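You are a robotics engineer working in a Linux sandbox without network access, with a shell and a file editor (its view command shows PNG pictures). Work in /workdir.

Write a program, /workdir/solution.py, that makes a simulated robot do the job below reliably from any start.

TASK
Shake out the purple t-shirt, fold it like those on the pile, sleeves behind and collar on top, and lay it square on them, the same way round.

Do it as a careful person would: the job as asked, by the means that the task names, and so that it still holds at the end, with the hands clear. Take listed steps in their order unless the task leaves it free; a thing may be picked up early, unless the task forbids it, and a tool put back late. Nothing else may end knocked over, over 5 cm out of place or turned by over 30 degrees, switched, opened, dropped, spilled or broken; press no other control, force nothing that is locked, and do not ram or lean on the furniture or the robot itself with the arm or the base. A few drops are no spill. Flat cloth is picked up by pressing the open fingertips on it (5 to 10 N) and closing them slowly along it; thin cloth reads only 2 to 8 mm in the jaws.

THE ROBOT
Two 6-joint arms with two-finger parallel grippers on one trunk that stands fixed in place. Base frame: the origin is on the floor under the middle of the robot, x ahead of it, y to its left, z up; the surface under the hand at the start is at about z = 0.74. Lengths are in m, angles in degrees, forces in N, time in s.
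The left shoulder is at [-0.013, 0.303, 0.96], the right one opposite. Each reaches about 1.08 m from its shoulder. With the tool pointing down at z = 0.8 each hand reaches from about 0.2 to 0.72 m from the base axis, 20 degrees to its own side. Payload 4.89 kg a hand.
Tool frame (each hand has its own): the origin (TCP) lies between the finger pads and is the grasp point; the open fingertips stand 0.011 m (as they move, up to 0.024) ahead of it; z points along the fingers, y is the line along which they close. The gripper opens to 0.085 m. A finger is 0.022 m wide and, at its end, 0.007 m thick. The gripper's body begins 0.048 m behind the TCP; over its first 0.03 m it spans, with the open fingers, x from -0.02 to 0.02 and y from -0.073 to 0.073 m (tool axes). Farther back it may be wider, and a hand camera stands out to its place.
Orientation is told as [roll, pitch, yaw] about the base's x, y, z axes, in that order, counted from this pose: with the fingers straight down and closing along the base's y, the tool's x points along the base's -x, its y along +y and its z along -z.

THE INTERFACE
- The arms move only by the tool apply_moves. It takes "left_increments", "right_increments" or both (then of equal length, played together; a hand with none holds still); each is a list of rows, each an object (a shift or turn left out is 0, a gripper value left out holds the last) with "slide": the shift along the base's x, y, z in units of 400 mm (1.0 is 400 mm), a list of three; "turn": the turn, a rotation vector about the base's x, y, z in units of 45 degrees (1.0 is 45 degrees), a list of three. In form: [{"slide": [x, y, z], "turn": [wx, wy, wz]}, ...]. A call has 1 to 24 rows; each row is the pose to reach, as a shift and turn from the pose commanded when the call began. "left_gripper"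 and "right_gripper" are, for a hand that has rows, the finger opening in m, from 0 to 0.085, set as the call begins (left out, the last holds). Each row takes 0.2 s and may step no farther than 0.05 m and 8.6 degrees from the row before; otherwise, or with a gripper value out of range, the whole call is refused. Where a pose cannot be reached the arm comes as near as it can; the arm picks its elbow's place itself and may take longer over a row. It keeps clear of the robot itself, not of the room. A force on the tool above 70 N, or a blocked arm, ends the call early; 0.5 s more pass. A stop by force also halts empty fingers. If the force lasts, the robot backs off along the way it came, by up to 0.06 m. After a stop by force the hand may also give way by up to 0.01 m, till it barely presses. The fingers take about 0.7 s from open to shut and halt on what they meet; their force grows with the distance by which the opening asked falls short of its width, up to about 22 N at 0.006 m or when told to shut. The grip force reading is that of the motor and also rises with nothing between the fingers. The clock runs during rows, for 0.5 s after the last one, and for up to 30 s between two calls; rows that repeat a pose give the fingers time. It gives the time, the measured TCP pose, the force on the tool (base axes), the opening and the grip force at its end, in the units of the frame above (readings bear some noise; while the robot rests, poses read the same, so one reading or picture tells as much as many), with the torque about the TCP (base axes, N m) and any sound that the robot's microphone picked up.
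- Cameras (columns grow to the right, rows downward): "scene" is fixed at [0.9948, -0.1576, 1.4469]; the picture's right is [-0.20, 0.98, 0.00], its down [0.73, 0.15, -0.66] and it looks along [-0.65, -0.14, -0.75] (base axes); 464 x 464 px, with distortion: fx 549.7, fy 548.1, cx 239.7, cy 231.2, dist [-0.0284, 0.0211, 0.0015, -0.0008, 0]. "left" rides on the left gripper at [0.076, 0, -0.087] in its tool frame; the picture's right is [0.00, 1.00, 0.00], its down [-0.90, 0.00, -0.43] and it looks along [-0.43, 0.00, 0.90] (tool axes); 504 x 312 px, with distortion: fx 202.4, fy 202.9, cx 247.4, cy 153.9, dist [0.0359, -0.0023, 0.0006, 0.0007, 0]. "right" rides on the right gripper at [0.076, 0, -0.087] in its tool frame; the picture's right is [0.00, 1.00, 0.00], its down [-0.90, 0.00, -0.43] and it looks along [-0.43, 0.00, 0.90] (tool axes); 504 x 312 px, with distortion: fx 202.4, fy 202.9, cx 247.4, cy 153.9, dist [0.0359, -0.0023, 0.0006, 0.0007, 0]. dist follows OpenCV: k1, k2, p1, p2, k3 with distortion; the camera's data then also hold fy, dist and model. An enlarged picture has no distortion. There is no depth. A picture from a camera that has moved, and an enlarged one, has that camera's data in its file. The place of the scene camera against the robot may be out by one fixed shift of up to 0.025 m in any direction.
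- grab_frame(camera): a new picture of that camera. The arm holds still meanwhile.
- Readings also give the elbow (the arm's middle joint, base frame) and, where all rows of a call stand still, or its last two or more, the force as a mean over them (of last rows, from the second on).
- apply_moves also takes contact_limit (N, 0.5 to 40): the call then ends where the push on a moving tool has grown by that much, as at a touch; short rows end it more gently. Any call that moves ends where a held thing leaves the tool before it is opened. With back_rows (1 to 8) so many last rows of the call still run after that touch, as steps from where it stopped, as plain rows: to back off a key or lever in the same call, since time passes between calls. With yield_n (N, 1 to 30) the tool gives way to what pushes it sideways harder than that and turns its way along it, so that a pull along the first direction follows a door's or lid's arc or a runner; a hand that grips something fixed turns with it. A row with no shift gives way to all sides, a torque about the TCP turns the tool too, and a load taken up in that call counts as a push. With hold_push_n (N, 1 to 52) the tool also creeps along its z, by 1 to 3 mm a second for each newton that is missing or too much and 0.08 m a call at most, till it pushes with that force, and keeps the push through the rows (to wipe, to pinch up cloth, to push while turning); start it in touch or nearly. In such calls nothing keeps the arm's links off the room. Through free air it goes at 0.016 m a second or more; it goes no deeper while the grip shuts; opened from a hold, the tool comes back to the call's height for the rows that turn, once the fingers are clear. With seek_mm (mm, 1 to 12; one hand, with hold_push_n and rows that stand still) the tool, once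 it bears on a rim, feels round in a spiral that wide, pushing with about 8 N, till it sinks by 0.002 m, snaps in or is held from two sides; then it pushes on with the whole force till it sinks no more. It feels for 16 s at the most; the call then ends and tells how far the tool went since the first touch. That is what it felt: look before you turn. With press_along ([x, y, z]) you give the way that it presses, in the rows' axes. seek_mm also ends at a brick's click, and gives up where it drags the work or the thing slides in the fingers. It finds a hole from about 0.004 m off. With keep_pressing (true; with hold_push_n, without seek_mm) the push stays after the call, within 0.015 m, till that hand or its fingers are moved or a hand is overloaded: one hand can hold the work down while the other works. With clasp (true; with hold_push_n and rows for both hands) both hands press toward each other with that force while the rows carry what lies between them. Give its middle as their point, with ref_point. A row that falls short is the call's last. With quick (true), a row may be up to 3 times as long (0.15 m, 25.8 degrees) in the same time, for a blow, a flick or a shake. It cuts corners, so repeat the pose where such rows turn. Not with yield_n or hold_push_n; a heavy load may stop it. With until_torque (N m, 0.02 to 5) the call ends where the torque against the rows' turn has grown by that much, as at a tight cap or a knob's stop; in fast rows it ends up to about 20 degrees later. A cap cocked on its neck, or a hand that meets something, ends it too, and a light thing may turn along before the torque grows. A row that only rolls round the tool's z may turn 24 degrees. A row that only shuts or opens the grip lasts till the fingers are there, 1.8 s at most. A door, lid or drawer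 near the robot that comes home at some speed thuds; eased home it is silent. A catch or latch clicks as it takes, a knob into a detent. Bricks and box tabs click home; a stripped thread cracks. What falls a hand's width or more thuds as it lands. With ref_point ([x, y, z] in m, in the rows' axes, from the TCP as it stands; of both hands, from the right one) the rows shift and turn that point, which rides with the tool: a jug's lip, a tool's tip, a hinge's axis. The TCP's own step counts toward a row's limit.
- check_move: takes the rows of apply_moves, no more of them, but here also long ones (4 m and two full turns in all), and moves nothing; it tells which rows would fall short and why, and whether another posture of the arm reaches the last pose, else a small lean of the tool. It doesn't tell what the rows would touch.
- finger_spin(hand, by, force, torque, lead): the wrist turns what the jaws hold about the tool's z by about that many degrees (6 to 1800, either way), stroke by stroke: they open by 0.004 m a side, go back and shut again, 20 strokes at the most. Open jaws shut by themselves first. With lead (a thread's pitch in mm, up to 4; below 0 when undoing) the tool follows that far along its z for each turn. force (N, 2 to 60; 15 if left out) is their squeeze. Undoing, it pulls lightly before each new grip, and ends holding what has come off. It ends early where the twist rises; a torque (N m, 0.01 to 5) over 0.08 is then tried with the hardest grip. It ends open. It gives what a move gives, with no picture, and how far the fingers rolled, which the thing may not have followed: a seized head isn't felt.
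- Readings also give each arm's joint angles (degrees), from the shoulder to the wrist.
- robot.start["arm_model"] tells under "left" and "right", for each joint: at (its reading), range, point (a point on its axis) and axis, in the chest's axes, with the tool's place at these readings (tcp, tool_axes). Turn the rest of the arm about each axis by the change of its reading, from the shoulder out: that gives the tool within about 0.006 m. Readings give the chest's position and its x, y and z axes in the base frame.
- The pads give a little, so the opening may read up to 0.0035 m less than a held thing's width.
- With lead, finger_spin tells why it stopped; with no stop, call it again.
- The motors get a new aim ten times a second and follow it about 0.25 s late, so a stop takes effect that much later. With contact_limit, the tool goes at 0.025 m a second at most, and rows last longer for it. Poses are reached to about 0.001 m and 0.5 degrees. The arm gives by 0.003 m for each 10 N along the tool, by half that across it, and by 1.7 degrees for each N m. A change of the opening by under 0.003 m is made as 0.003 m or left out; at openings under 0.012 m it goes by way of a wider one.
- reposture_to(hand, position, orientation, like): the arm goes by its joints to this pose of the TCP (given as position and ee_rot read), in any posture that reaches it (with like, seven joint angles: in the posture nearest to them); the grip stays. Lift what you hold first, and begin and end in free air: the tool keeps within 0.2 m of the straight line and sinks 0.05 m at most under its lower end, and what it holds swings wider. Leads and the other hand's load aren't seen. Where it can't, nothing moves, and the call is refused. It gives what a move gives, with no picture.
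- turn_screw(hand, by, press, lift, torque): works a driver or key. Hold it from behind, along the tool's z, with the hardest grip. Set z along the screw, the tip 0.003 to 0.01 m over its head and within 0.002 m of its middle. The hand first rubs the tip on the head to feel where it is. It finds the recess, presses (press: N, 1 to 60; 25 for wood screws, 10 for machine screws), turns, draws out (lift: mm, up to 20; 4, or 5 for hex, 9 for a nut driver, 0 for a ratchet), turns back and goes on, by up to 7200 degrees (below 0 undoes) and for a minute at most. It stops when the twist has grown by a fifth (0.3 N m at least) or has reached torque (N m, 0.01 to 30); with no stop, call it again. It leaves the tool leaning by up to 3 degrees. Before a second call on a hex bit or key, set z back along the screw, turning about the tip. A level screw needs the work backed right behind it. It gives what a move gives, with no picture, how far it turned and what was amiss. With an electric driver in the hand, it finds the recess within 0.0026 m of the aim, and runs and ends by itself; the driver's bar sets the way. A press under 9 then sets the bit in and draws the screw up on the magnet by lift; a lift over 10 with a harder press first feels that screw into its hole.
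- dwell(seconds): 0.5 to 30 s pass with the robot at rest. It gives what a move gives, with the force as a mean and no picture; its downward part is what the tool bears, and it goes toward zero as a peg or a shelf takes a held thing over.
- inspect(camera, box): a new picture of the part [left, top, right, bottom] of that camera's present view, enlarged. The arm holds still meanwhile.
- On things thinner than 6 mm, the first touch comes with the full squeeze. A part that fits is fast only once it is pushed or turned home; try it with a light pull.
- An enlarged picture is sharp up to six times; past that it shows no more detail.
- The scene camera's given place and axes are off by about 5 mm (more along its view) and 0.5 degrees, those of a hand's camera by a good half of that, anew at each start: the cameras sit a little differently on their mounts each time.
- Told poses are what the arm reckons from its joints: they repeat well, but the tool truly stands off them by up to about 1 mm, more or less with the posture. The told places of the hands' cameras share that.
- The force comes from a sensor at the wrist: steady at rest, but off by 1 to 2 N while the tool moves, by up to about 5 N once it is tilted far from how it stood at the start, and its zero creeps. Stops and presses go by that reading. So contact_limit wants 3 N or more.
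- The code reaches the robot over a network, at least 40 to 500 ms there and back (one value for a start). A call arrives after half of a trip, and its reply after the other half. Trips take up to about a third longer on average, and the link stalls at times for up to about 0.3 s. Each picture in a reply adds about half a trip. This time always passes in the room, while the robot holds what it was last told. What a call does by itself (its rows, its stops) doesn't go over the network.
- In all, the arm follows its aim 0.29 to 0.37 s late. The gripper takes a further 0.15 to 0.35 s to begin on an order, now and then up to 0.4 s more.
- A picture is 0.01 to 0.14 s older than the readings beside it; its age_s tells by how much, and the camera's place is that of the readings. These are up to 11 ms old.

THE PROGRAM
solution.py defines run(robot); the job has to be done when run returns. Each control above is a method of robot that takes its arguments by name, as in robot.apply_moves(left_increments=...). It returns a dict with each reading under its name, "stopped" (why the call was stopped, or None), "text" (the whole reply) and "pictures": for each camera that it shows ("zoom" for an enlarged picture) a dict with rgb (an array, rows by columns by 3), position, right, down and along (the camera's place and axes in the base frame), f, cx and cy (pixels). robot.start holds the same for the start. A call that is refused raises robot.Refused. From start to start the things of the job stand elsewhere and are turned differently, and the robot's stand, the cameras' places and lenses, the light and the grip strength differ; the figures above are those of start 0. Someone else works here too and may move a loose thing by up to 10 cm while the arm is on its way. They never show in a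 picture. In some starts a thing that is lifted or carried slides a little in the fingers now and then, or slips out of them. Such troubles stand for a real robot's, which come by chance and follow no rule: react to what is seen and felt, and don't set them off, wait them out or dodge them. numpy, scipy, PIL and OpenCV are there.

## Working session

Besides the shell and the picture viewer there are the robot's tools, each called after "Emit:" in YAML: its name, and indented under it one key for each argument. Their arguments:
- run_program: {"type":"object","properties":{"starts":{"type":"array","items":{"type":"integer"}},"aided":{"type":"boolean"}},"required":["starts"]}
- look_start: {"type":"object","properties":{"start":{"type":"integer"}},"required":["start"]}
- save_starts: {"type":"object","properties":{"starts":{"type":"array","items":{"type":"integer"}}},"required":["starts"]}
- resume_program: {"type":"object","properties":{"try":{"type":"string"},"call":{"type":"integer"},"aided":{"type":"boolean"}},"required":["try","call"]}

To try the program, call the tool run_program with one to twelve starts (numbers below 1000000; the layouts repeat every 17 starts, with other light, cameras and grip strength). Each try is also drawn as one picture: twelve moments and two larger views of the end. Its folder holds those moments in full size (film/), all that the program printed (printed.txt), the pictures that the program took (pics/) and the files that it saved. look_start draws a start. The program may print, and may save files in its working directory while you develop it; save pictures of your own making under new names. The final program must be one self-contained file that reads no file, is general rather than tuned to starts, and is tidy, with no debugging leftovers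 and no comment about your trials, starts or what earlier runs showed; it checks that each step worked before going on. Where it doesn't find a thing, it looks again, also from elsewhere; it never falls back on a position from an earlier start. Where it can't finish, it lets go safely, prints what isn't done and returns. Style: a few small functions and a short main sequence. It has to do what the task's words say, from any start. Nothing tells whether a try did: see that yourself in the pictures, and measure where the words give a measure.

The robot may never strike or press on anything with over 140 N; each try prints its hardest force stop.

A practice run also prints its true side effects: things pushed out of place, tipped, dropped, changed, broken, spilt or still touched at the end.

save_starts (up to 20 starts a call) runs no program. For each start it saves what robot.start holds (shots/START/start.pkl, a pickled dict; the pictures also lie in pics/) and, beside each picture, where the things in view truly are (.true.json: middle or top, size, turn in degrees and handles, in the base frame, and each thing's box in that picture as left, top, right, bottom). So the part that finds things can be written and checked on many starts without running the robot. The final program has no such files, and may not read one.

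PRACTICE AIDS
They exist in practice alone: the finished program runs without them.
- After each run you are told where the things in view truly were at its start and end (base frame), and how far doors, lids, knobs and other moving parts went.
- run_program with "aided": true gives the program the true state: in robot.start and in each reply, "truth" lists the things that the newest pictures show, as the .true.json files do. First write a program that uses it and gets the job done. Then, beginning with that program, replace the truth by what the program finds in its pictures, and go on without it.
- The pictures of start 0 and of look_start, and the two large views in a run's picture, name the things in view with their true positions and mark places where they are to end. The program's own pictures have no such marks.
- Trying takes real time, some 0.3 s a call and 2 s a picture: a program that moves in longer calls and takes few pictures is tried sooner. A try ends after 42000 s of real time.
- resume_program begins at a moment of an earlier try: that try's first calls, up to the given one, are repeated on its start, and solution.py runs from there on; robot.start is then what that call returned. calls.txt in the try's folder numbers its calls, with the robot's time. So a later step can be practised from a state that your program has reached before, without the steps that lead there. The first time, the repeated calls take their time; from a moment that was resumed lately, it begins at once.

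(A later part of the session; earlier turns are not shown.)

```bash
cd /workdir; cat dev/c4_fold.py; cat dev/hook.py; cat dev/b.py
```

```text
# ---------------------------------------------------------------- folding

FOLD_LINE = 0.092


def arc(start, end, top, height, lean):
    """A way that turns cloth over from one point to another."""
    return [waypoint(start + k * (end - start), 0.004 + k * height + top * (1 - abs(2 * k - 1) ** 1.5),
                     k * lean * unit(end - start)) for k in np.arange(1, 7) / 6]


def follow(arms, cloth, frame, side):
    """Looks at the shirt again and finds its frame by the part of the outline that was left alone."""
    still = frame.local(cloth.outline[::4])
    still = still[side * still[:, 0] < 0.04]
    now = find(arms, "purple", frame.world([0, LENGTH / 2]), 0.008)
    shifts = [0, now.points.mean(0) - cloth.points.mean(0)]
    frames = [fit(now, Frame(frame.origin + shift, frame.angle), still) for shift in shifts]
    frame = min(frames, key=lambda found: abs(gaps(now, found, still)).mean())
    if abs(gaps(now, frame, still)).mean() > 0.008:
        raise Spoiled("the shirt slid out of shape")
    return now, frame


def flap_spot(cloth, frame, side, zone):
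    """Where to take hold of a side's hem corner or sleeve, and how far that part sticks out over the fold line."""
    points = frame.local(cloth.outline) * [side, 1]
    points = points[points[:, 1] < 0.14] if zone == "hem" else points[points[:, 1] >= 0.22]
    excess = points[:, 0].max() - FOLD_LINE
    if zone == "hem":
        points = points[points[:, 0] > FOLD_LINE + 0.5 * excess] if excess > 0 else points
        return points[np.argmax(points @ [1, -0.7])] + [-0.012, 0.012], excess
    return points[points[:, 0] > FOLD_LINE + excess - 0.012].mean(0) - [0.012, 0], excess


def plan_side_fold(table, frame, side, spots):
    """Turns the cloth at these spots, given as if on the left side, over that side's fold line."""
    def routes(hands, held):
        ways = []
        for point, (x, y) in zip(held, frame.local(held) * [side, 1]):
            goal = [side * min(2 * FOLD_LINE + 0.01 - x, 0.055 if len(spots) == 2 else V["reach"]), y if y > 0.15 else 0.012]
            top = max(0.7 * (x - FOLD_LINE), 0.03 if len(spots) == 2 else V["top"])
            ways.append(arc(point, frame.world(goal), top, 0.022 if y > 0.15 else 0.012, 45))
        yield 0, ways

    return plan_carry([(frame.world([side * x, y]), -side * frame.x) for x, y in spots], routes, table.relief)


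def fold_sides(arms, table, cloth, frame):
    """Folds both sides with their sleeves onto the back; gives what is seen then, and the frame."""
    for side in sorted((1, -1), key=lambda side: V["near_first"] * side * frame.x @ table.frame.y):
        for zones in V["order"]:
            spots, excesses = zip(*[flap_spot(cloth, frame, side, zone) for zone in zones])
            plan = plan_side_fold(table, frame, side, spots) if min(excesses) > 0.02 else None
            if plan:
                arms.carry(plan, stroke=0.04)
                cloth, frame = follow(arms, cloth, frame, side)
    return cloth, frame


def plan_half_fold(table, frame, spots):
    def routes(hands, held):
        yield 0, [arc(point, frame.world([x, y - V["half_travel"]]), 0.12, V["half_z"], 40) for point, (x, y) in zip(held, frame.local(held))]

    return plan_carry([(frame.world(spot), -frame.y) for spot in spots], routes, table.relief, V["half_bite"])


def fold_in_half(arms, table, cloth, frame):
    """Brings the shoulders over to the hem, so that the collar and the print face up."""
    for depth in V["half_depth"] + np.array([0, 0.007, 0.015]):
        frame = fit(cloth, frame, np.vstack([HEM * 0.4, mirrored(polyline((FOLD_LINE, 0.04), (FOLD_LINE, 0.38)))]))
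        x, y = frame.local(cloth.points).T
        spots = [[place, y[abs(x - place) < 0.008].max() - depth] for place in (V["half_x"], -V["half_x"])]
        held = arms.carry(plan_half_fold(table, frame, spots), thickness=0.006, force=9, stroke=V["half_stroke"])
        cloth = find(arms, "purple", frame.world([0, LENGTH / (4 if held else 2)]), 0.014)
        length = np.ptp(frame.local(cloth.outline)[:, 1])
        if length < 0.27:
            return cloth
        if length < np.ptp(y) - 0.03:
            break
    raise Spoiled("the shirt could not be folded in half")


# ---------------------------------------------------------------- laying it on the pile

def plan_move(table, package, goal, spots, inward, pull):
    """Draws the folded shirt by spots on one edge to the goal; pull: (distance left, height) at the way's end."""
    def routes(hands, held):
        start, back = goal.world(pull[0][0] * inward), goal.world(inward) - goal.origin
        least = wrap(goal.angle - package.angle)
        for turn in [least] + [least - 360 * np.sign(least)] * int(abs(least) > 130):
            ways = []
            for local in package.local(held):
                way = [waypoint(package.world(local), 0.06)]
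                way += [waypoint(Frame(package.origin + k * (start - package.origin), package.angle + k * turn).world(local),
                                 min(0.09 + 0.06 * k, pull[0][1]), turn=k * turn) for k in (0.2, 0.4, 0.6, 0.8, 1)]
                way += [waypoint(goal.world(local + short * inward), height, -40 * back * (1 - short / pull[1][0] * 0.7), turn)
                        for short, height in pull[1:]]
                ways.append(way)
            yield abs(turn) / 4, ways

    return plan_carry([(package.world(spot), package.world(way_in) - package.origin) for spot, way_in in spots], routes, table.relief)


def plan_staging(table, package, size):
    """Takes the folded shirt to a place beside the pile where it lies the same way round and both hands reach it."""
    frame = Frame([0, 0], table.pile.angle)
    crowding = at(table.crowding, table.spots[:, None] + frame.world(mirrored([[0.1, 0.12], [0.1, 0], [0.1, -0.12]])))
    cost = 3000 * crowding.max(1) + 100 * norm(table.spots - table.pile.world([0.3, 0]))
    cost += pair_strain(*(table.spots + frame.world([-0.08, y]) for y in (-0.09, 0.09)))
    goal, plans = Frame(table.spots[cost.argmin()], frame.angle), []
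    for inward in np.array([[1.0, 0], [-1, 0], [0, 1]]):
        along = left_of(inward) * (size / 2 - 0.028)
        spots = [(end * along - inward * (size / 2 - 0.013), inward) for end in (1, -1)]
        plans.append(plan_move(table, package, goal, spots, inward, [(0.11, 0.11), (0.06, 0.07), (0.025, 0.04), (0, 0.025)]))
    return min(filter(None, plans), key=lambda plan: plan.cost, default=None), goal


def plan_stacking(table, package, size):
    """Draws the folded shirt by its right edge onto the pile."""
    (right, near), across, along = -size / 2, np.array([1.0, 0]), np.array([0, 1.0])
    pull = [(0.225, 0.12), (0.11, 0.125), (0.04, 0.10), (0, 0.075)]
    collar_end = [right + 0.013, -near - 0.035], across
    for fold_end in [([right + 0.013, near + 0.025], across)] + [([right + x, near + 0.013], along) for x in (0.04, 0.07, 0.1)]:
        plan = plan_move(table, package, table.pile, [fold_end, collar_end], across, pull)
        if plan and (fold_end[1] is across or abs(wrap(package.angle - table.pile.angle)) < 20):
            return plan


def stack(arms, table, cloth):
    for _ in range(4):
        package, size = rectangle(cloth)
        table.find_pile(arms)
        plan = plan_stacking(table, package, size)
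        if plan and arms.carry(plan, thickness=0.014, force=12, stroke=-V["stack_stroke"]):
            return find(arms, "purple", table.pile.origin, PILE_HEIGHT + 0.014)
        if plan is None:
            plan, package = plan_staging(table, package, size)
            arms.carry(plan, thickness=0.014, force=12, stroke=-V["stack_stroke"])
        cloth = find(arms, "purple", package.origin, 0.014)
    raise Spoiled("the folded shirt could not be taken to the pile")


def run(robot):
    arms = Arms(robot)
    try:
        table = Table(arms)
        cloth, frame = shake_out(arms, table)
        cloth, frame = fold_sides(arms, table, cloth, frame)
        cloth = fold_in_half(arms, table, cloth, frame)
        rectangle(stack(arms, table, cloth))
    except Unfinished as reason:
        print("Not done:", reason)
    arms.travel({}, opening=0.085)


# ================= development hook
import sys, time, traceback
V = dict(order=[["hem", "sleeve"], ["sleeve"], ["hem"], ["sleeve"], ["hem"]], reach=0.045, top=0.06, near_first=1, turn_cost=0.25,
         hem_in=[1, 0], hem_inset=[0.012, 0.012], hem_bite=0.04, hem_stroke=0.03, half_travel=0.39, half_z=0.038, half_bite=0.04,
         half_depth=0.015, half_x=0.066, half_stroke=0.04, stack_stroke=0.03, cap=400)
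_log = open("log.txt", "w"); _S = SimpleNamespace(k=0, arms=None, pic=None, truth=None, tag="", cpu=time.process_time())
def _r(x): return np.round(np.asarray(x, float), 3).tolist()
def say(*a):
    print(f"{_S.arms.reading['clock']:6.1f}" if _S.arms else "", *a, file=_log, flush=True)
class _Robot:
    def __init__(s, r): s.r, s.start, s.n, s.Refused = r, r.start, 0, r.Refused
    def apply_moves(s, **a):
        out = s.r.apply_moves(**a); s.n += 1
        if out["stopped"]: say("   STOP", s.n, str(out["stopped"])[:150])
        for l in out.get("text", "").split("\n"):
            if "as far as" in l or "short" in l: say("   SHORT", s.n, l[:220])
        f = max(np.linalg.norm(out[h + "_ft_force"]) for h in SIDE)
        if f > 20: say("   FORCE", s.n, round(f))
        if out["clock"] > V["cap"]: V["cap"] = 1e9; raise Unfinished("cap")
        return out
    def grab_frame(s, **a):
        out = s.r.grab_frame(**a); s.n += 1; _S.pic = out["pictures"][a["camera"]]; _S.truth = out.get("truth"); return out
def _ortho(p, c, z, half=.33, res=.0015, frame=None):
    g = np.stack(np.meshgrid(np.arange(half, -half, -res), np.arange(half, -half, -res)), -1)
    ray = np.dstack([Frame(c, frame or 0).world(g), np.full(g.shape[:2], TABLE + z)]) - p["position"]
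    d = np.maximum(ray @ p["along"], 1e-3); x, y = ray @ p["right"] / d, ray @ p["down"] / d
    k1, k2, p1, p2, k3 = p.get("dist", np.zeros(5)); r2 = np.minimum(x * x + y * y, 4); q = 1 + r2 * (k1 + r2 * k2)
    return cv2.remap(np.ascontiguousarray(p["rgb"]), np.float32(p["f"] * x * q + p["cx"]), np.float32(p.get("fy", p["f"]) * y * q + p["cy"]), cv2.INTER_CUBIC)[..., ::-1]
def _wrap(name, after=None, owner=None):
    f = getattr(owner, name) if owner else globals()[name]
    def g(*a, **k):
        if name in _TAGS: _S.tag = _TAGS[name]; say(name, "call", _S.arms.robot.n)
        out = f(*a, **k)
        if after: after(out, *a, **k)
        return out
    setattr(owner, name, g) if owner else globals().__setitem__(name, g)
_TAGS = dict(draw_out="draw", lay_by_tips="tips", lay_by_hem="hem", fold_sides="side", fold_in_half="half", plan_staging="staged", plan_stacking="placed")
def _found(c, arms, colour, centre, level, height=None):
    if colour == "purple":
        _S.k += 1; cv2.imwrite(f"v{_S.k:02d}_{_S.tag}.png", _ortho(_S.pic, c.points.mean(0), level))
    t = [t for t in _S.truth or [] if colour in t["name"] and "shirt" in t["name"]]
    say("  see", colour, _S.k, "call", arms.robot.n, _r(c.points.mean(0)), "area", round(c.area, 4), "emblem", round(len(c.emblem) * .04), "whole", c.whole, *[{k: v for k, v in x.items() if k not in ("name", "box")} for x in t[:1]])
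    if colour == "purple" and _S.tag in ("placed", "staged", "half"):
        cv2.imwrite(f"w{_S.k:02d}_{_S.tag}.png", _ortho(_S.pic, _S.table.pile.origin if _S.tag == "placed" else c.points.mean(0), level, .18, .0008, _S.table.pile.angle))
def _plan(p, spots, *a, **k):
    if any(f.name == "sequel" for f in traceback.extract_stack()): return
    cpu = time.process_time(); _S.cpu, d = cpu, cpu - _S.cpu
    say("  plan", _r([s[0] for s in spots]), p and (round(p.cost), [(_r(n.origin), round(n.angle)) for n in p.note]), "cpu", round(d, 1))
    for h, path in (p.paths.items() if p else []):
        say("     ", h, "closing", round(p.pinches[h].closing), "from", _r(path[0]), "to", _r(path[-1]), "leans", np.round(norm(path[:, 3:5])).astype(int).tolist())
def _pinched(ok, arms, plan, *a):
    say("  pinch", ok, *[(h, arms.reading[h + "_gripper_width"], _r((arms.pose(h) - plan.paths[h][0])[:3]), _r(arms.reading[h + "_ft_force"])) for h in plan.paths])
_release = Arms.release
def _rel(self, plan, *a, **k):
    say("  release", *[(h, self.reading[h + "_gripper_width"], _r((self.pose(h) - p[-1])[:3])) for h, p in plan.paths.items()]); return _release(self, plan, *a, **k)
Arms.release = _rel
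for _n in _TAGS: _wrap(_n)
_wrap("find", _found); _wrap("plan_carry", _plan); _wrap("pinch", _pinched, Arms)
_wrap("travel", lambda ok, arms, goals, *a, **k: ok or say("   TRAVEL FAILED", {h: (_r(g), _r(arms.pose(h))) for h, g in goals.items()}), Arms)
_wrap("find_hem", lambda o, c: say("  hem", o[0] and (_r(o[0].origin), round(o[0].angle)), round(o[1], 4)))
_wrap("flat_frame", lambda o, c, h: say("  flat", o and (_r(o.origin), round(o.angle)), _r(np.ptp(h.local(c.outline), axis=0))))
_wrap("rectangle", lambda o, c: say("  rect", _r(o[0].origin), round(o[0].angle, 1), _r(o[1]), "extent", _r([o[0].local(c.outline).min(0), o[0].local(c.outline).max(0)])))
_wrap("flap_spot", lambda o, c, f, s, z: o[1] > .02 and say("  flap", s, z, _r(o[0]), round(o[1], 3)))
_wrap("follow", lambda o, *a: say("  frame", _r(o[1].origin), round(o[1].angle, 1)))
_wrap("set_pile", lambda o, t, c: setattr(_S, "table", t), Table)
_init = Arms.__init__
def _ini(self, robot): _init(self, robot); _S.arms = self
Arms.__init__ = _ini
_run = run
def run(robot):
    sc = robot.start["pictures"]["scene"]
    V.update(VARIANTS.get(str(round(float(sc["f"]) + float(sc["position"][0]), 3)), {})); say(V)
    try: _run(_Robot(robot))
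    except Exception:
        say(traceback.format_exc()); print("CRASH", traceback.format_exc()[-300:])
    say("end")
import sys; sys.path.insert(0,'/workdir/dev'); import mk
F=['c1_arms.py','c2_see.py','c3_spread.py','c4_fold.py','hook.py']
def build(V={},extra=[]): mk.build(F+extra,V)
if __name__=='__main__': build()
```

```bash
cd /workdir; cat dev/mk.py; cat dev/mock2.py; cat dev/mocks.sh; cat dev/vs.py; cat dev/seq.py; cat /tmp/b16.py; cat dev/lay.py dev/geo.py; ls runs/017_start23 runs/017_start23/pics | head -80
```

```text
import pickle
def key(k):
    sc=pickle.load(open(f'/workdir/shots/{k}/start.pkl','rb'))['pictures']['scene']; return str(round(float(sc['f'])+float(sc['position'][0]),3))
def build(files,V):
    D={key(k):dict(v,start=k) for k,v in V.items()}; assert len(D)==len(V)
    open('/workdir/solution.py','w').write(''.join(open('/workdir/dev/'+f).read() for f in files)+'VARIANTS = '+repr(D)+'\n'); print(list(V))
"""kinematic mock: real survey pictures, then a scripted drawn shirt; checks planners and bugs"""
import sys, os, glob, pickle, json, time, numpy as np, cv2, importlib.util
sys.path.insert(0,'/workdir/dev'); import geo, mock1; from lay import L
from scipy.spatial.transform import Rotation as Rot
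FLAT=mock1.FLAT; R0=mock1.R0
k=int(sys.argv[1]); os.makedirs(f'/tmp/mock/{k}{"u"*(len(sys.argv)>2)}',exist_ok=True); os.chdir(f'/tmp/mock/{k}{"u"*(len(sys.argv)>2)}')
sp=importlib.util.spec_from_file_location('m','/workdir/solution.py'); m=importlib.util.module_from_spec(sp); sp.loader.exec_module(m)
d=[d for d in sorted(glob.glob('/workdir/runs/01[12]_start*')) if int(d.split('start')[1])%17==k][0]
P=[geo.load(f) for f in sorted(f for f in glob.glob(d+'/pics/*.png') if '000_' not in f)]
pk=L[k]['folded pink t-shirt']; PILE=m.Frame(pk['centre'][:2],pk['yaw']+90); RECT=np.array([(.09,-.11),(.09,.11),(-.09,.11),(-.09,-.11)])
W=dict(poly=None,frame=None,bear=None,q=[P[0],P[3],P[1],P[4]])
class Robot(mock1.Robot):
    def apply_moves(s,**a): return dict(super().apply_moves(**a),stopped=None,text='')
    def grab_frame(s,camera):
        if W['q']: return dict(pictures={camera:W['q'].pop(0)})
        p=dict(s.start['pictures'][camera]); R=Rot.from_euler('xyz',s.st[camera+'_ee_rot'],degrees=True).as_matrix()@R0
        p.update(position=s.st[camera+'_position']+R@[.076,0,-.087],right=R@[0,1,0],down=R@[-.903,0,-.43],along=R@[-.43,0,.903])
        im=np.full((312,504,3),170,np.uint8)
        def draw(f,q,z,c):
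            q=np.vstack([np.linspace(a,b,8) for a,b in zip(q,np.roll(q,-1,0))])
            cv2.fillPoly(im,[np.nan_to_num(geo.project(p,np.c_[f.world(q),np.full(len(q),.74+z)])).round().astype(np.int32)],c)
        B=RECT*.3+[0,-.06]; draw(PILE,RECT,.03,(200,110,150)); draw(PILE,B,.03,(200,130,60))
        if W['poly'] is None:
            if m._S.tag=='' and W.get('pile'): return dict(pictures={camera:P[0]})
            W['pile']=1
        else:
            draw(W['frame'],W['poly'],.008,(135,100,180))
            if W['bear'] is not None: draw(W['frame'],B+W['bear'],.008,(200,130,60))
        p['rgb']=im; return dict(pictures={camera:p})
def after(name,fn):
    f=getattr(m,name)
    def g(*a,**k):
        t=time.time(); o=f(*a,**k); fn(o,*a); (not o or time.time()-t>5) and print(f'{name}:{bool(o)}:{time.time()-t:.0f}s',end=' '); return o
    setattr(m,name,g)
def drawn(o,*a):
    if o: W.update(frame=o,poly=np.array([(0,-.03),(.04,.02),(.09,.2),(.06,.36),(0,.47),(-.07,.35),(-.05,.2),(-.03,.02)]),bear=None)
def tips(o,*a):
    if o: W.update(frame=m.Frame(o.world([0,.33]),o.angle+180),poly=np.minimum(FLAT,[1,.36]),bear=np.array([0,.25]) if len(sys.argv)>2 else None)
def hem(o,*a):
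    if o: W.update(frame=m.Frame(o.world([0,-.015]),o.angle),poly=FLAT*[1,1]-np.outer(FLAT[:,0]*(abs(FLAT[:,0])>.22),[.1,0]),bear=None); print('lay',round(m.wrap(o.angle-a[1].frame.angle)),a[1].frame.local(o.origin).round(2),end=' ')
after('draw_out',drawn); after('lay_by_tips',tips); after('lay_by_hem',hem)
_c=m.Arms.carry; _ps=m.plan_staging
def ps(*a): o=_ps(*a); W['goal']=o[1]; return o
m.plan_staging=ps
def carry(s,plan,*a,**k):
    o=_c(s,plan,*a,**k); t=m._S.tag
    if t in('side','half','staged','placed'): print(t,plan and (''.join(h[0] for h in plan.paths),round(plan.cost))+((round(list(plan.paths.values())[0][-1,5]-list(plan.paths.values())[0][0,5]),[int(m.norm(p[-1,3:5])) for p in plan.paths.values()]) if t in('staged','placed') else ()),end=' ')
    if o and t=='side':
        q=np.vstack([np.linspace(a,b,6) for a,b in zip(W['poly'],np.roll(W['poly'],-1,0))]) if len(W['poly'])<20 else W['poly']
        for p in plan.pinches.values():
            x,y=W['frame'].local(p.spot); side=np.sign(x); z=(q[:,1]<.17) if y<.16 else q[:,1]>=.17; q[z&(side*q[:,0]>.092),0]=side*.092
        W['poly']=q
    if o and t=='half': W.update(frame=m.Frame(W['frame'].world([0,.1]),W['frame'].angle+180),poly=RECT,bear=np.zeros(2))
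    if o and t=='staged': W.update(frame=W['goal'])
    if o and t=='placed': W.update(frame=PILE)
    return o
m.Arms.carry=carry
r=Robot(int(d.split('start')[1]) if os.path.exists('/workdir/shots/'+d.split('start')[1]) else k,None); r.start['pictures']={c:geo.load(f'{d}/pics/000_{c}.png') for c in ('scene','left','right')}
print(k,end=' '); m.run(r); print('clock',r.st['clock'])
export OMP_NUM_THREADS=1; cd /workdir
(for k in "$@"; do python3 dev/mock2.py $k; done > /tmp/m1.txt 2>&1 ) & ( for k in "$@"; do python3 dev/mock2.py $k up; done > /tmp/m2.txt 2>&1); wait; cat /tmp/m1.txt /tmp/m2.txt | tr -d "'" | sort -n -s -k1,1
import sys,glob; sys.path.insert(0,'/workdir/dev')
from tile import *
run=sys.argv[1]; cols=int(sys.argv[2]); w=int(sys.argv[3]); rows=[]; skip=int(sys.argv[4])
for s in sys.argv[5:]:
    fs=sorted(glob.glob(f'/workdir/runs/{run}_start{s}/**/v[0-9]*.png',recursive=True))[skip:][-cols:] if skip<0 else sorted(glob.glob(f'/workdir/runs/{run}_start{s}/**/v[0-9]*.png',recursive=True))[skip:skip+cols]
    for f in fs:
        im=cv2.imread(f); im=np.clip(im*(200/max(60,np.percentile(im,90))),0,255).astype(np.uint8); cv2.putText(im,s+' '+os.path.basename(f)[1:-4],(3,18),0,.65,(0,0,255),2); rows.append(im)
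    rows+=[np.zeros((w,w,3),np.uint8)]*(-len(fs)%cols)
tile(rows,cols=cols,w=w,h=w)
"""fixed-frame views of the folding steps: seq.py RUN W starts..."""
import sys,glob,re; sys.path.insert(0,'/workdir/dev')
import geo; from tile import *
run=sys.argv[1]; W=int(sys.argv[2]); ims=[]; cols=int(sys.argv[3])
for s in sys.argv[4:]:
    d=f'/workdir/runs/{run}_start{s}'; log=open(d+'/log.txt').read().split('\n')
    i=[k for k,l in enumerate(log) if 'fold_sides' in l][0]
    m=[re.search(r'flat \(\[(.*), (.*)\], (.*?)\)',l) for l in log[:i] if 'flat ([' in l][-1]; o=np.array([float(m[1]),float(m[2])]); a=np.radians(float(m[3]))
    y=np.array([np.cos(a),np.sin(a)]); x=np.array([-y[1],y[0]])
    ks=[int(re.search(r'see purple (\d+)',l)[1]) for l in log[:i] if 'see purple' in l][-1]
    calls=[int(re.search(r'call (\d+)',l)[1]) for l in log if 'see purple' in l][ks-1:]
    frames=[k+1 for k,l in enumerate(open(d+'/calls.txt')) if 'grab_frame' in l]; fs=sorted(f for f in glob.glob(d+'/pics/*.png') if '000_' not in f)
    n=0
    for c in calls[:cols]:
        p=geo.load(fs[frames.index(c)]); g=np.stack(np.meshgrid(np.arange(.23,-.23,-.001),np.arange(.48,-.05,-.001)),-1)
        P=o+g[...,:1]*x+g[...,1:]*y; uv=np.nan_to_num(geo.project(p,np.dstack([P,np.full(g.shape[:2],.748)]))).astype(np.float32)
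        im=cv2.remap(p['rgb'],uv[...,0],uv[...,1],cv2.INTER_CUBIC)[...,::-1].copy(); im=np.clip(im*(225/max(60,np.percentile(im,90))),0,255).astype(np.uint8)
        for q in (-92,92):
            for yy in range(0,530,20): cv2.line(im,(230+q,yy),(230+q,yy+4),(0,255,0),1)
        cv2.line(im,(0,480),(460,480),(0,255,0),1); cv2.putText(im,f'{s} c{c}',(3,18),0,.65,(0,0,255),2); ims.append(im); n+=1
    ims+=[np.zeros_like(im)]*(cols-n)
tile(ims,cols=cols*max(1,2000//(W*cols)),w=W,h=int(W*53/46))
import sys; sys.path.insert(0,'/workdir/dev'); import b
SH=[["hem","sleeve"],["sleeve"],["hem"],["sleeve"],["hem"]]; HS=[["hem","sleeve"],["hem"],["sleeve"],["hem"],["sleeve"]]
A=dict(hem_in=[1,0],hem_bite=.04,hem_stroke=.03); B=dict(hem_in=[1,1],hem_bite=.04,hem_stroke=.03,hem_inset=[.012,.012])
C=dict(hem_in=[0,1],hem_bite=.025,hem_inset=[.014,.010],hem_stroke=.03); D=dict(hem_in=[1,0],hem_bite=.028,hem_stroke=.02,hem_inset=[.010,.014])
V={17:dict(A,order=SH,top=.06),18:dict(A,half_stroke=.04),19:dict(B,order=SH,top=.085),20:dict(B,half_bite=.05,half_depth=.02),
21:dict(C,order=HS,top=.085),22:dict(C,half_x=.06,half_stroke=.02),23:dict(D,order=SH,top=.075,reach=.03),24:dict(D,stack_stroke=.015),
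25:dict(A,order=HS,top=.075,reach=.03,near_first=-1),26:dict(B,order=SH,top=.05,near_first=-1,stack_stroke=0),28:dict(D,order=SH,top=.085,near_first=-1),29:dict(A,order=SH,top=.07,half_travel=.40)}
b.build(V)
import json,glob,numpy as np
L={}
for k in range(17):
    T={}
    for f in glob.glob(f'/workdir/shots/{k}/pics/*.true.json'):
        for t in json.load(open(f))['things']: T[t['name']]=t
    L[k]=T
if __name__=='__main__':
  for k,T in L.items():
    p=T.get('folded pink t-shirt'); h=T.get('purple t-shirt'); tub=[v for n,v in T.items() if 'tub' in n]
    if not p: print(k,'no pile',list(T)); continue
    c=np.array(p['centre'][:2]); a=np.radians(p['yaw']+90); v=np.array([np.cos(a),np.sin(a)]); e=np.array([-v[1],v[0]])
    out=[]
    for B in (np.array([.06,.42]),np.array([.06,-.42])):
        out.append([round(float(np.linalg.norm(c+x*.085*e+y*.10*v-B)),2) for x,y in ((1,-1),(1,0),(1,1),(-1,-1),(-1,1))])
    print(k,c,round(np.degrees(a)),'L NL,ML,FL,NR,FR',out[0],'R',out[1],'heap',h and h['centre'][:2],'tub',tub and tub[0]['centre'][:2])
import numpy as np, cv2, json, pickle
def load(path):
    p = json.load(open(path.replace('.png', '.json')))
    for k in ('position', 'right', 'down', 'along', 'dist'):
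        if k in p: p[k] = np.array(p[k], float)
    p['rgb'] = cv2.imread(path)[..., ::-1].copy()
    return p
def project(p, P):
    d = P - p['position']
    z = d @ p['along']; z = np.where(z > 1e-3, z, np.nan)
    x = d @ p['right'] / z; y = d @ p['down'] / z
    k1, k2, p1, p2, k3 = p.get('dist', np.zeros(5))
    r2 = x * x + y * y
    g = np.where(r2 < 4, 1 + k1 * r2 + k2 * r2 ** 2 + k3 * r2 ** 3, np.nan)
    xd = x * g + 2 * p1 * x * y + p2 * (r2 + 2 * x * x); yd = y * g + p1 * (r2 + 2 * y * y) + 2 * p2 * x * y
    return np.stack([p['f'] * xd + p['cx'], p.get('fy', p['f']) * yd + p['cy']], -1)
def ortho(p, x0, x1, y0, y1, res=.002, z=.74):
    X, Y = np.meshgrid(np.arange(x1, x0, -res), np.arange(y1, y0, -res), indexing='ij')
    uv = np.nan_to_num(project(p, np.stack([X, Y, np.full_like(X, z)], -1)), nan=-9).astype(np.float32)
    return cv2.remap(p['rgb'], uv[..., 0], uv[..., 1], cv2.INTER_LINEAR)
def stretch(side, tcp, zt):
    """wrist distance from the shoulder (limit 0.817)"""
    B = np.array([.06, .42 * side, .96]); W = tcp - .242 * zt - B
    r = np.hypot(W[..., 0], W[..., 1]); phi = np.arctan2(W[..., 1], W[..., 0]) + side * np.arcsin(np.clip(.134 / r, -1, 1))
    n = side * np.stack([np.sin(phi), -np.cos(phi), 0 * phi], -1)
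    a = np.cross(n, zt) * side; a /= np.linalg.norm(a, axis=-1, keepdims=True)
    return np.linalg.norm(W - .134 * n - .1 * a, axis=-1)
runs/017_start23:
calls.txt
film
film.png
log.txt
pics
printed.txt
solution.py
v01_.png
v02_.png
v03_draw.png
v04_tips.png
v05_hem.png
v06_side.png
v07_side.png
v08_side.png
v09_half.png
v10_placed.png
w09_half.png
w10_placed.png

runs/017_start23/pics:
000_left.json
000_left.png
000_right.json
000_right.png
000_scene.json
000_scene.png
004_right.json
004_right.png
006_right.json
006_right.png
009_right.json
009_right.png
011_right.json
011_right.png
014_right.json
014_right.png
016_right.json
016_right.png
029_right.json
029_right.png
045_right.json
045_right.png
060_right.json
060_right.png
082_right.json
082_right.png
092_right.json
092_right.png
102_right.json
102_right.png
112_right.json
112_right.png
115_right.json
115_right.png
129_right.json
129_right.png
```

View /workdir/start0/pics/000_scene.png

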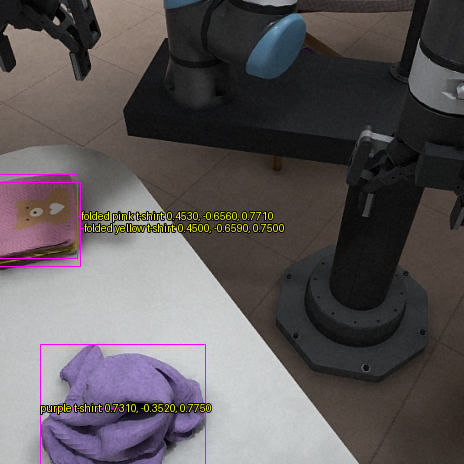

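```bash
cd /workdir; python3 dev/seq.py 017 330 6 23 24 28 22 ; sed "s/{'centre.*//" runs/017_start23/log.txt | grep -v SHORT | cut -c1-230; python3 dev/lay.py
```

```text
 {'order': [['hem', 'sleeve'], ['sleeve'], ['hem'], ['sleeve'], ['hem']], 'reach': 0.03, 'top': 0.075, 'near_first': 1, 'turn_cost': 0.25, 'hem_in': [1, 0], 'hem_inset': [0.01, 0.014], 'hem_bite': 0.028, 'hem_stroke': 0.02, 'half_
   5.3   see purple 1 call 3 [0.695, -0.257] area 0.0289 emblem 0 whole True 
  18.2   see pink 1 call 11 [0.375, -0.521] area 0.0384 emblem 54 whole True 
  18.2   rect [0.375, -0.521] -30.0 [0.181, 0.214] extent [[-0.093, -0.11], [0.093, 0.114]]
  21.1   see purple 2 call 13 [0.697, -0.256] area 0.0293 emblem 0 whole True 
  21.1   hem ([0.627, -0.247], -7) 0.0269
  21.1 draw_out call 13
  21.1   plan [[0.662, -0.358]] (5, [([0.704, -0.076], 264)]) cpu 4.8
  21.1       right closing 51 from [0.662, -0.358, 0.0, 0.0, 0.0, -39.088] to [0.704, -0.076, 0.012, 0.0, 0.0, -39.088] leans [0, 0, 0, 0, 0, 8, 0, 0, 0, 0, 0]
  30.1   pinch True ('right', 0.0019, [0.013, 0.015, 0.005], [-0.9, -0.8, 3.5])
  41.6   release ('right', 0.0019, [-0.0, 0.001, 0.001])
  46.4   see purple 3 call 23 [0.688, -0.314] area 0.0572 emblem 35 whole True 
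  46.4   hem ([0.763, -0.312], 189) 0.019
  46.4 lay_by_tips call 23
  46.4   plan [[0.64, -0.517], [0.702, -0.082]] (22, [([0.864, -0.332], 184)]) cpu 2.7
  46.4       right closing 68 from [0.64, -0.517, 0.0, 0.0, 0.0, -21.785] to [0.877, -0.528, 0.012, 0.0, 0.0, -10.866] leans [0, 0, 0, 0, 0, 0, 0, 0, 0, 0, 0]
  46.4       left closing -103 from [0.702, -0.082, 0.0, 0.0, 0.0, -13.42] to [0.851, -0.136, 0.012, -10.28, 8.621, -2.5] leans [0, 0, 0, 0, 0, 0, 0, 0, 0, 6, 13]
  57.0   pinch True ('right', 0.0036, [0.007, 0.018, 0.006], [-0.7, -1.2, 4.3]) ('left', 0.0024, [-0.004, -0.019, 0.005], [-0.7, 0.9, 6.6])
  66.6   release ('right', 0.0036, [0.001, 0.001, 0.0]) ('left', 0.0024, [-0.001, 0.0, -0.0])
  75.2   see purple 4 call 34 [0.702, -0.36] area 0.0997 emblem 0 whole True 
  75.2   hem ([0.548, -0.387], 10) 0.0012
  75.2   flat None [0.447, 0.348]
  75.2 lay_by_hem call 34
  75.2   plan [[0.539, -0.24], [0.59, -0.522]] (632, [([0.56, -0.412], 34)]) cpu 11.8
  75.2       left closing -80 from [0.539, -0.24, 0.0, 0.0, 0.0, 9.652] to [0.485, -0.3, 0.012, 0.0, 0.0, 33.135] leans [0, 0, 8, 25, 38, 51, 38, 17, 8, 0, 0]
  75.2       right closing 100 from [0.59, -0.522, 0.0, 0.0, 0.0, 9.652] to [0.635, -0.524, 0.012, 0.0, 0.0, 33.135] leans [0, 0, 6, 18, 48, 60, 48, 18, 6, 0, 0]
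  95.5   pinch True ('left', 0.0053, [0.003, -0.014, 0.003], [-1.4, 0.6, 7.5]) ('right', 0.0032, [-0.002, 0.013, 0.004], [0.1, -0.2, 7.2])
 109.0   release ('left', 0.0043, [0.001, 0.0, -0.0]) ('right', 0.0032, [0.0, 0.0, 0.0])
 117.1   see purple 5 call 45 [0.725, -0.298] area 0.1438 emblem 0 whole True 
 117.1   hem ([0.545, -0.423], 34) 0.0021
 117.1   flat ([0.544, -0.423], 34) [0.441, 0.443]
 117.1 fold_sides call 45
 117.1   flap 1 hem [0.146, 0.019] 0.066
 117.1   flap 1 sleeve [0.222, 0.323] 0.148
 117.1   plan [[0.479, -0.291], [0.689, -0.058]] (145, []) cpu 1.4
 117.1       left closing -56 from [0.479, -0.291, 0.0, -4.985, -3.339, -146.18] to [0.524, -0.37, 0.016, -3.339, 4.985, -146.18] leans [6, 12, 8, 0, 0, 0, 6]
 117.1       right closing -56 from [0.689, -0.058, 0.0, 9.97, 6.679, 33.82] to [0.817, -0.249, 0.026, 10.067, -36.588, 33.82] leans [12, 6, 12, 36, 36, 36, 38]
 117.1    STOP 46 stopped in row 9 (left hand): the arm was blocked (arm near the other arm); the commanded pose is now the measured one
 130.9   pinch True ('left', 0.0036, [0.012, -0.018, 0.004], [-1.5, 2.3, 9.7]) ('right', 0.0043, [0.012, -0.016, 0.005], [0.2, 0.8, 8.8])
 135.1   release ('left', 0.0036, [-0.001, 0.001, -0.005]) ('right', 0.004, [-0.001, -0.001, -0.004])
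 152.3   see purple 6 call 63 [0.743, -0.337] area 0.111 emblem 0 whole True 
 152.3   frame [0.546, -0.434] 35.5
 152.3   flap -1 hem [0.143, 0.022] 0.065
 152.3   flap -1 sleeve [0.184, 0.315] 0.109
 152.3   plan [[0.647, -0.537], [0.909, -0.4]] None cpu 0.4
 152.3   flap -1 sleeve [0.184, 0.315] 0.109
 152.3   plan [[0.909, -0.4]] (6, []) cpu 0.1
 152.3       right closing 126 from [0.909, -0.4, 0.0, 0.0, 0.0, 35.519] to [0.82, -0.275, 0.026, -24.401, 34.185, 35.519] leans [0, 6, 12, 24, 30, 36, 42]
 160.3   pinch True ('right', 0.0036, [-0.011, 0.015, 0.006], [1.4, -1.2, 7.2])
 163.3   release ('right', 0.0036, [-0.001, 0.001, -0.004])
 168.3   see purple 7 call 71 [0.718, -0.321] area 0.0884 emblem 0 whole True 
 168.3   frame [0.545, -0.433] 35.7
 168.3   flap -1 hem [0.149, 0.045] 0.069
 168.3   plan [[0.669, -0.527]] (8, []) cpu 0.4
 168.3       right closing 126 from [0.669, -0.527, 0.0, 0.0, 0.0, 35.676] to [0.573, -0.45, 0.016, -30.743, 22.245, 35.676] leans [0, 6, 13, 19, 27, 32, 38]
 176.1   pinch True ('right', 0.0032, [-0.01, 0.016, 0.004], [1.3, -2.0, 8.5])
 179.1   release ('right', 0.0029, [-0.001, 0.001, -0.003])
 184.3   see purple 8 call 79 [0.71, -0.309] area 0.082 emblem 0 whole True 
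 184.3   frame [0.521, -0.409] 29.0
 184.3 fold_in_half call 79
 184.3   plan [[0.86, -0.149], [0.917, -0.268]] (67, []) cpu 0.6
 184.3       left closing -131 from [0.86, -0.149, 0.0, -13.632, 11.754, -40.77] to [0.508, -0.353, 0.042, -28.679, -14.884, -40.77] leans [18, 13, 17, 22, 27, 32, 32]
 184.3       right closing -151 from [0.917, -0.268, 0.0, 0.0, 0.0, 119.23] to [0.559, -0.468, 0.042, -6.294, -37.9, 119.23] leans [0, 12, 18, 25, 32, 43, 38]
 193.5   pinch True ('left', 0.0024, [-0.011, -0.015, 0.006], [0.9, 1.6, 9.1]) ('right', 0.0024, [-0.016, -0.009, 0.005], [2.7, 1.2, 10.1])
 197.9   release ('left', 0.0019, [-0.001, -0.0, -0.007]) ('right', 0.0024, [-0.002, -0.001, -0.006])
 207.1   see purple 9 call 88 [0.584, -0.379] area 0.0398 emblem 29 whole True 
 207.1   rect [0.585, -0.379] -150.0 [0.198, 0.206] extent [[-0.101, -0.108], [0.101, 0.106]]
 209.8   see pink 9 call 90 [0.376, -0.522] area 0.0383 emblem 53 whole True 
 209.8   rect [0.374, -0.521] -31.0 [0.18, 0.214] extent [[-0.092, -0.11], [0.094, 0.114]]
 209.8 plan_stacking call 90
 209.8   plan [[0.61, -0.265], [0.483, -0.339]] (755, []) cpu 1.6
 209.8       left closing -60 from [0.61, -0.265, 0.0, 0.0, 0.0, -150.0] to [0.274, -0.537, 0.075, -6.215, 58.765, -31.0] leans [0, 0, 0, 0, 0, 6, 13, 22, 52, 59]
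 209.8       right closing -60 from [0.483, -0.339, 0.0, -15.588, -9.0, -150.0] to [0.399, -0.612, 0.075, 23.569, 55.177, -31.0] leans [18, 19, 19, 22, 19, 13, 13, 13, 19, 60]
 219.8   pinch True ('left', 0.0036, [0.011, -0.017, 0.008], [-2.7, 3.4, 14.6]) ('right', 0.0043, [0.01, -0.018, 0.01], [0.9, 0.2, 7.0])
 229.5   release ('left', 0.0036, [-0.0, 0.0, 0.001]) ('right', 0.004, [0.001, 0.001, 0.0])
 240.2   see purple 10 call 102 [0.366, -0.532] area 0.039 emblem 34 whole True 
 240.2   rect [0.369, -0.532] -32.0 [0.187, 0.211] extent [[-0.095, -0.109], [0.098, 0.108]]
 242.9 end
0 [ 0.453 -0.656] -63 L NL,ML,FL,NR,FR [1.04, 1.14, 1.24, 1.06, 1.26] R [0.44, 0.51, 0.59, 0.33, 0.51] heap [0.731, -0.352] tub []
1 [ 0.685 -0.235] -31 L NL,ML,FL,NR,FR [0.79, 0.89, 0.99, 0.84, 1.03] R [0.66, 0.72, 0.78, 0.52, 0.67] heap [0.669, 0.165] tub [0.624, 0.552]
2 [ 0.417 -0.608] -44 L NL,ML,FL,NR,FR [0.96, 1.05, 1.15, 1.04, 1.22] R [0.35, 0.43, 0.53, 0.29, 0.49] heap [0.678, -0.335] tub []
3 [ 0.706 -0.168] -30 L NL,ML,FL,NR,FR [0.76, 0.86, 0.96, 0.8, 0.99] R [0.71, 0.76, 0.82, 0.57, 0.7] heap [0.716, 0.218] tub [0.711, 0.566]
4 [ 0.442 -0.67 ] -33 L NL,ML,FL,NR,FR [1.02, 1.11, 1.19, 1.14, 1.29] R [0.37, 0.46, 0.56, 0.37, 0.56] heap [0.696, -0.387] tub []
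5 [ 0.585 -0.243] 19 L NL,ML,FL,NR,FR [0.74, 0.77, 0.81, 0.9, 0.96] R [0.46, 0.56, 0.66, 0.46, 0.66] heap [0.616, 0.168] tub [0.602, 0.562]
6 [ 0.38  -0.522] -31 L NL,ML,FL,NR,FR [0.86, 0.94, 1.02, 0.98, 1.13] R [0.28, 0.36, 0.46, 0.23, 0.43] heap [0.696, -0.25] tub []
7 [ 0.668 -0.132] 15 L NL,ML,FL,NR,FR [0.7, 0.75, 0.81, 0.85, 0.95] R [0.6, 0.69, 0.79, 0.56, 0.76] heap [0.666, 0.242] tub [0.638, 0.634]
8 [ 0.412 -0.58 ] -23 L NL,ML,FL,NR,FR [0.93, 1.0, 1.07, 1.06, 1.19] R [0.3, 0.39, 0.49, 0.3, 0.5] heap [0.677, -0.331] tub []
9 [ 0.452 -0.6  ] -31 L NL,ML,FL,NR,FR [0.96, 1.04, 1.13, 1.07, 1.22] R [0.35, 0.45, 0.55, 0.33, 0.53] heap [0.677, -0.331] tub []
10 [ 0.748 -0.168] 15 L NL,ML,FL,NR,FR [0.78, 0.84, 0.9, 0.93, 1.03] R [0.65, 0.75, 0.84, 0.63, 0.83] heap [0.719, 0.215] tub [0.735, 0.61]
11 [ 0.447 -0.571] -57 L NL,ML,FL,NR,FR [0.95, 1.05, 1.15, 0.99, 1.18] R [0.4, 0.47, 0.55, 0.28, 0.46] heap [0.731, -0.281] tub []
12 [ 0.477 -0.58 ] -23 L NL,ML,FL,NR,FR [0.95, 1.03, 1.1, 1.08, 1.21] R [0.36, 0.46, 0.56, 0.35, 0.55] heap [0.731, -0.281] tub []
13 [ 0.454 -0.589] -25 L NL,ML,FL,NR,FR [0.95, 1.03, 1.1, 1.08, 1.21] R [0.34, 0.44, 0.54, 0.34, 0.53] heap [0.696, -0.321] tub []
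14 [ 0.405 -0.557] -44 L NL,ML,FL,NR,FR [0.91, 1.0, 1.09, 0.99, 1.16] R [0.33, 0.41, 0.5, 0.25, 0.45] heap [0.696, -0.321] tub []
15 [ 0.621 -0.225] -25 L NL,ML,FL,NR,FR [0.73, 0.82, 0.92, 0.81, 0.98] R [0.6, 0.66, 0.72, 0.46, 0.62] heap [0.616, 0.142] tub [0.586, 0.518]
16 [ 0.463 -0.52 ] -15 L NL,ML,FL,NR,FR [0.89, 0.96, 1.03, 1.04, 1.15] R [0.33, 0.43, 0.52, 0.32, 0.52] heap [0.713, -0.229] tub []
```

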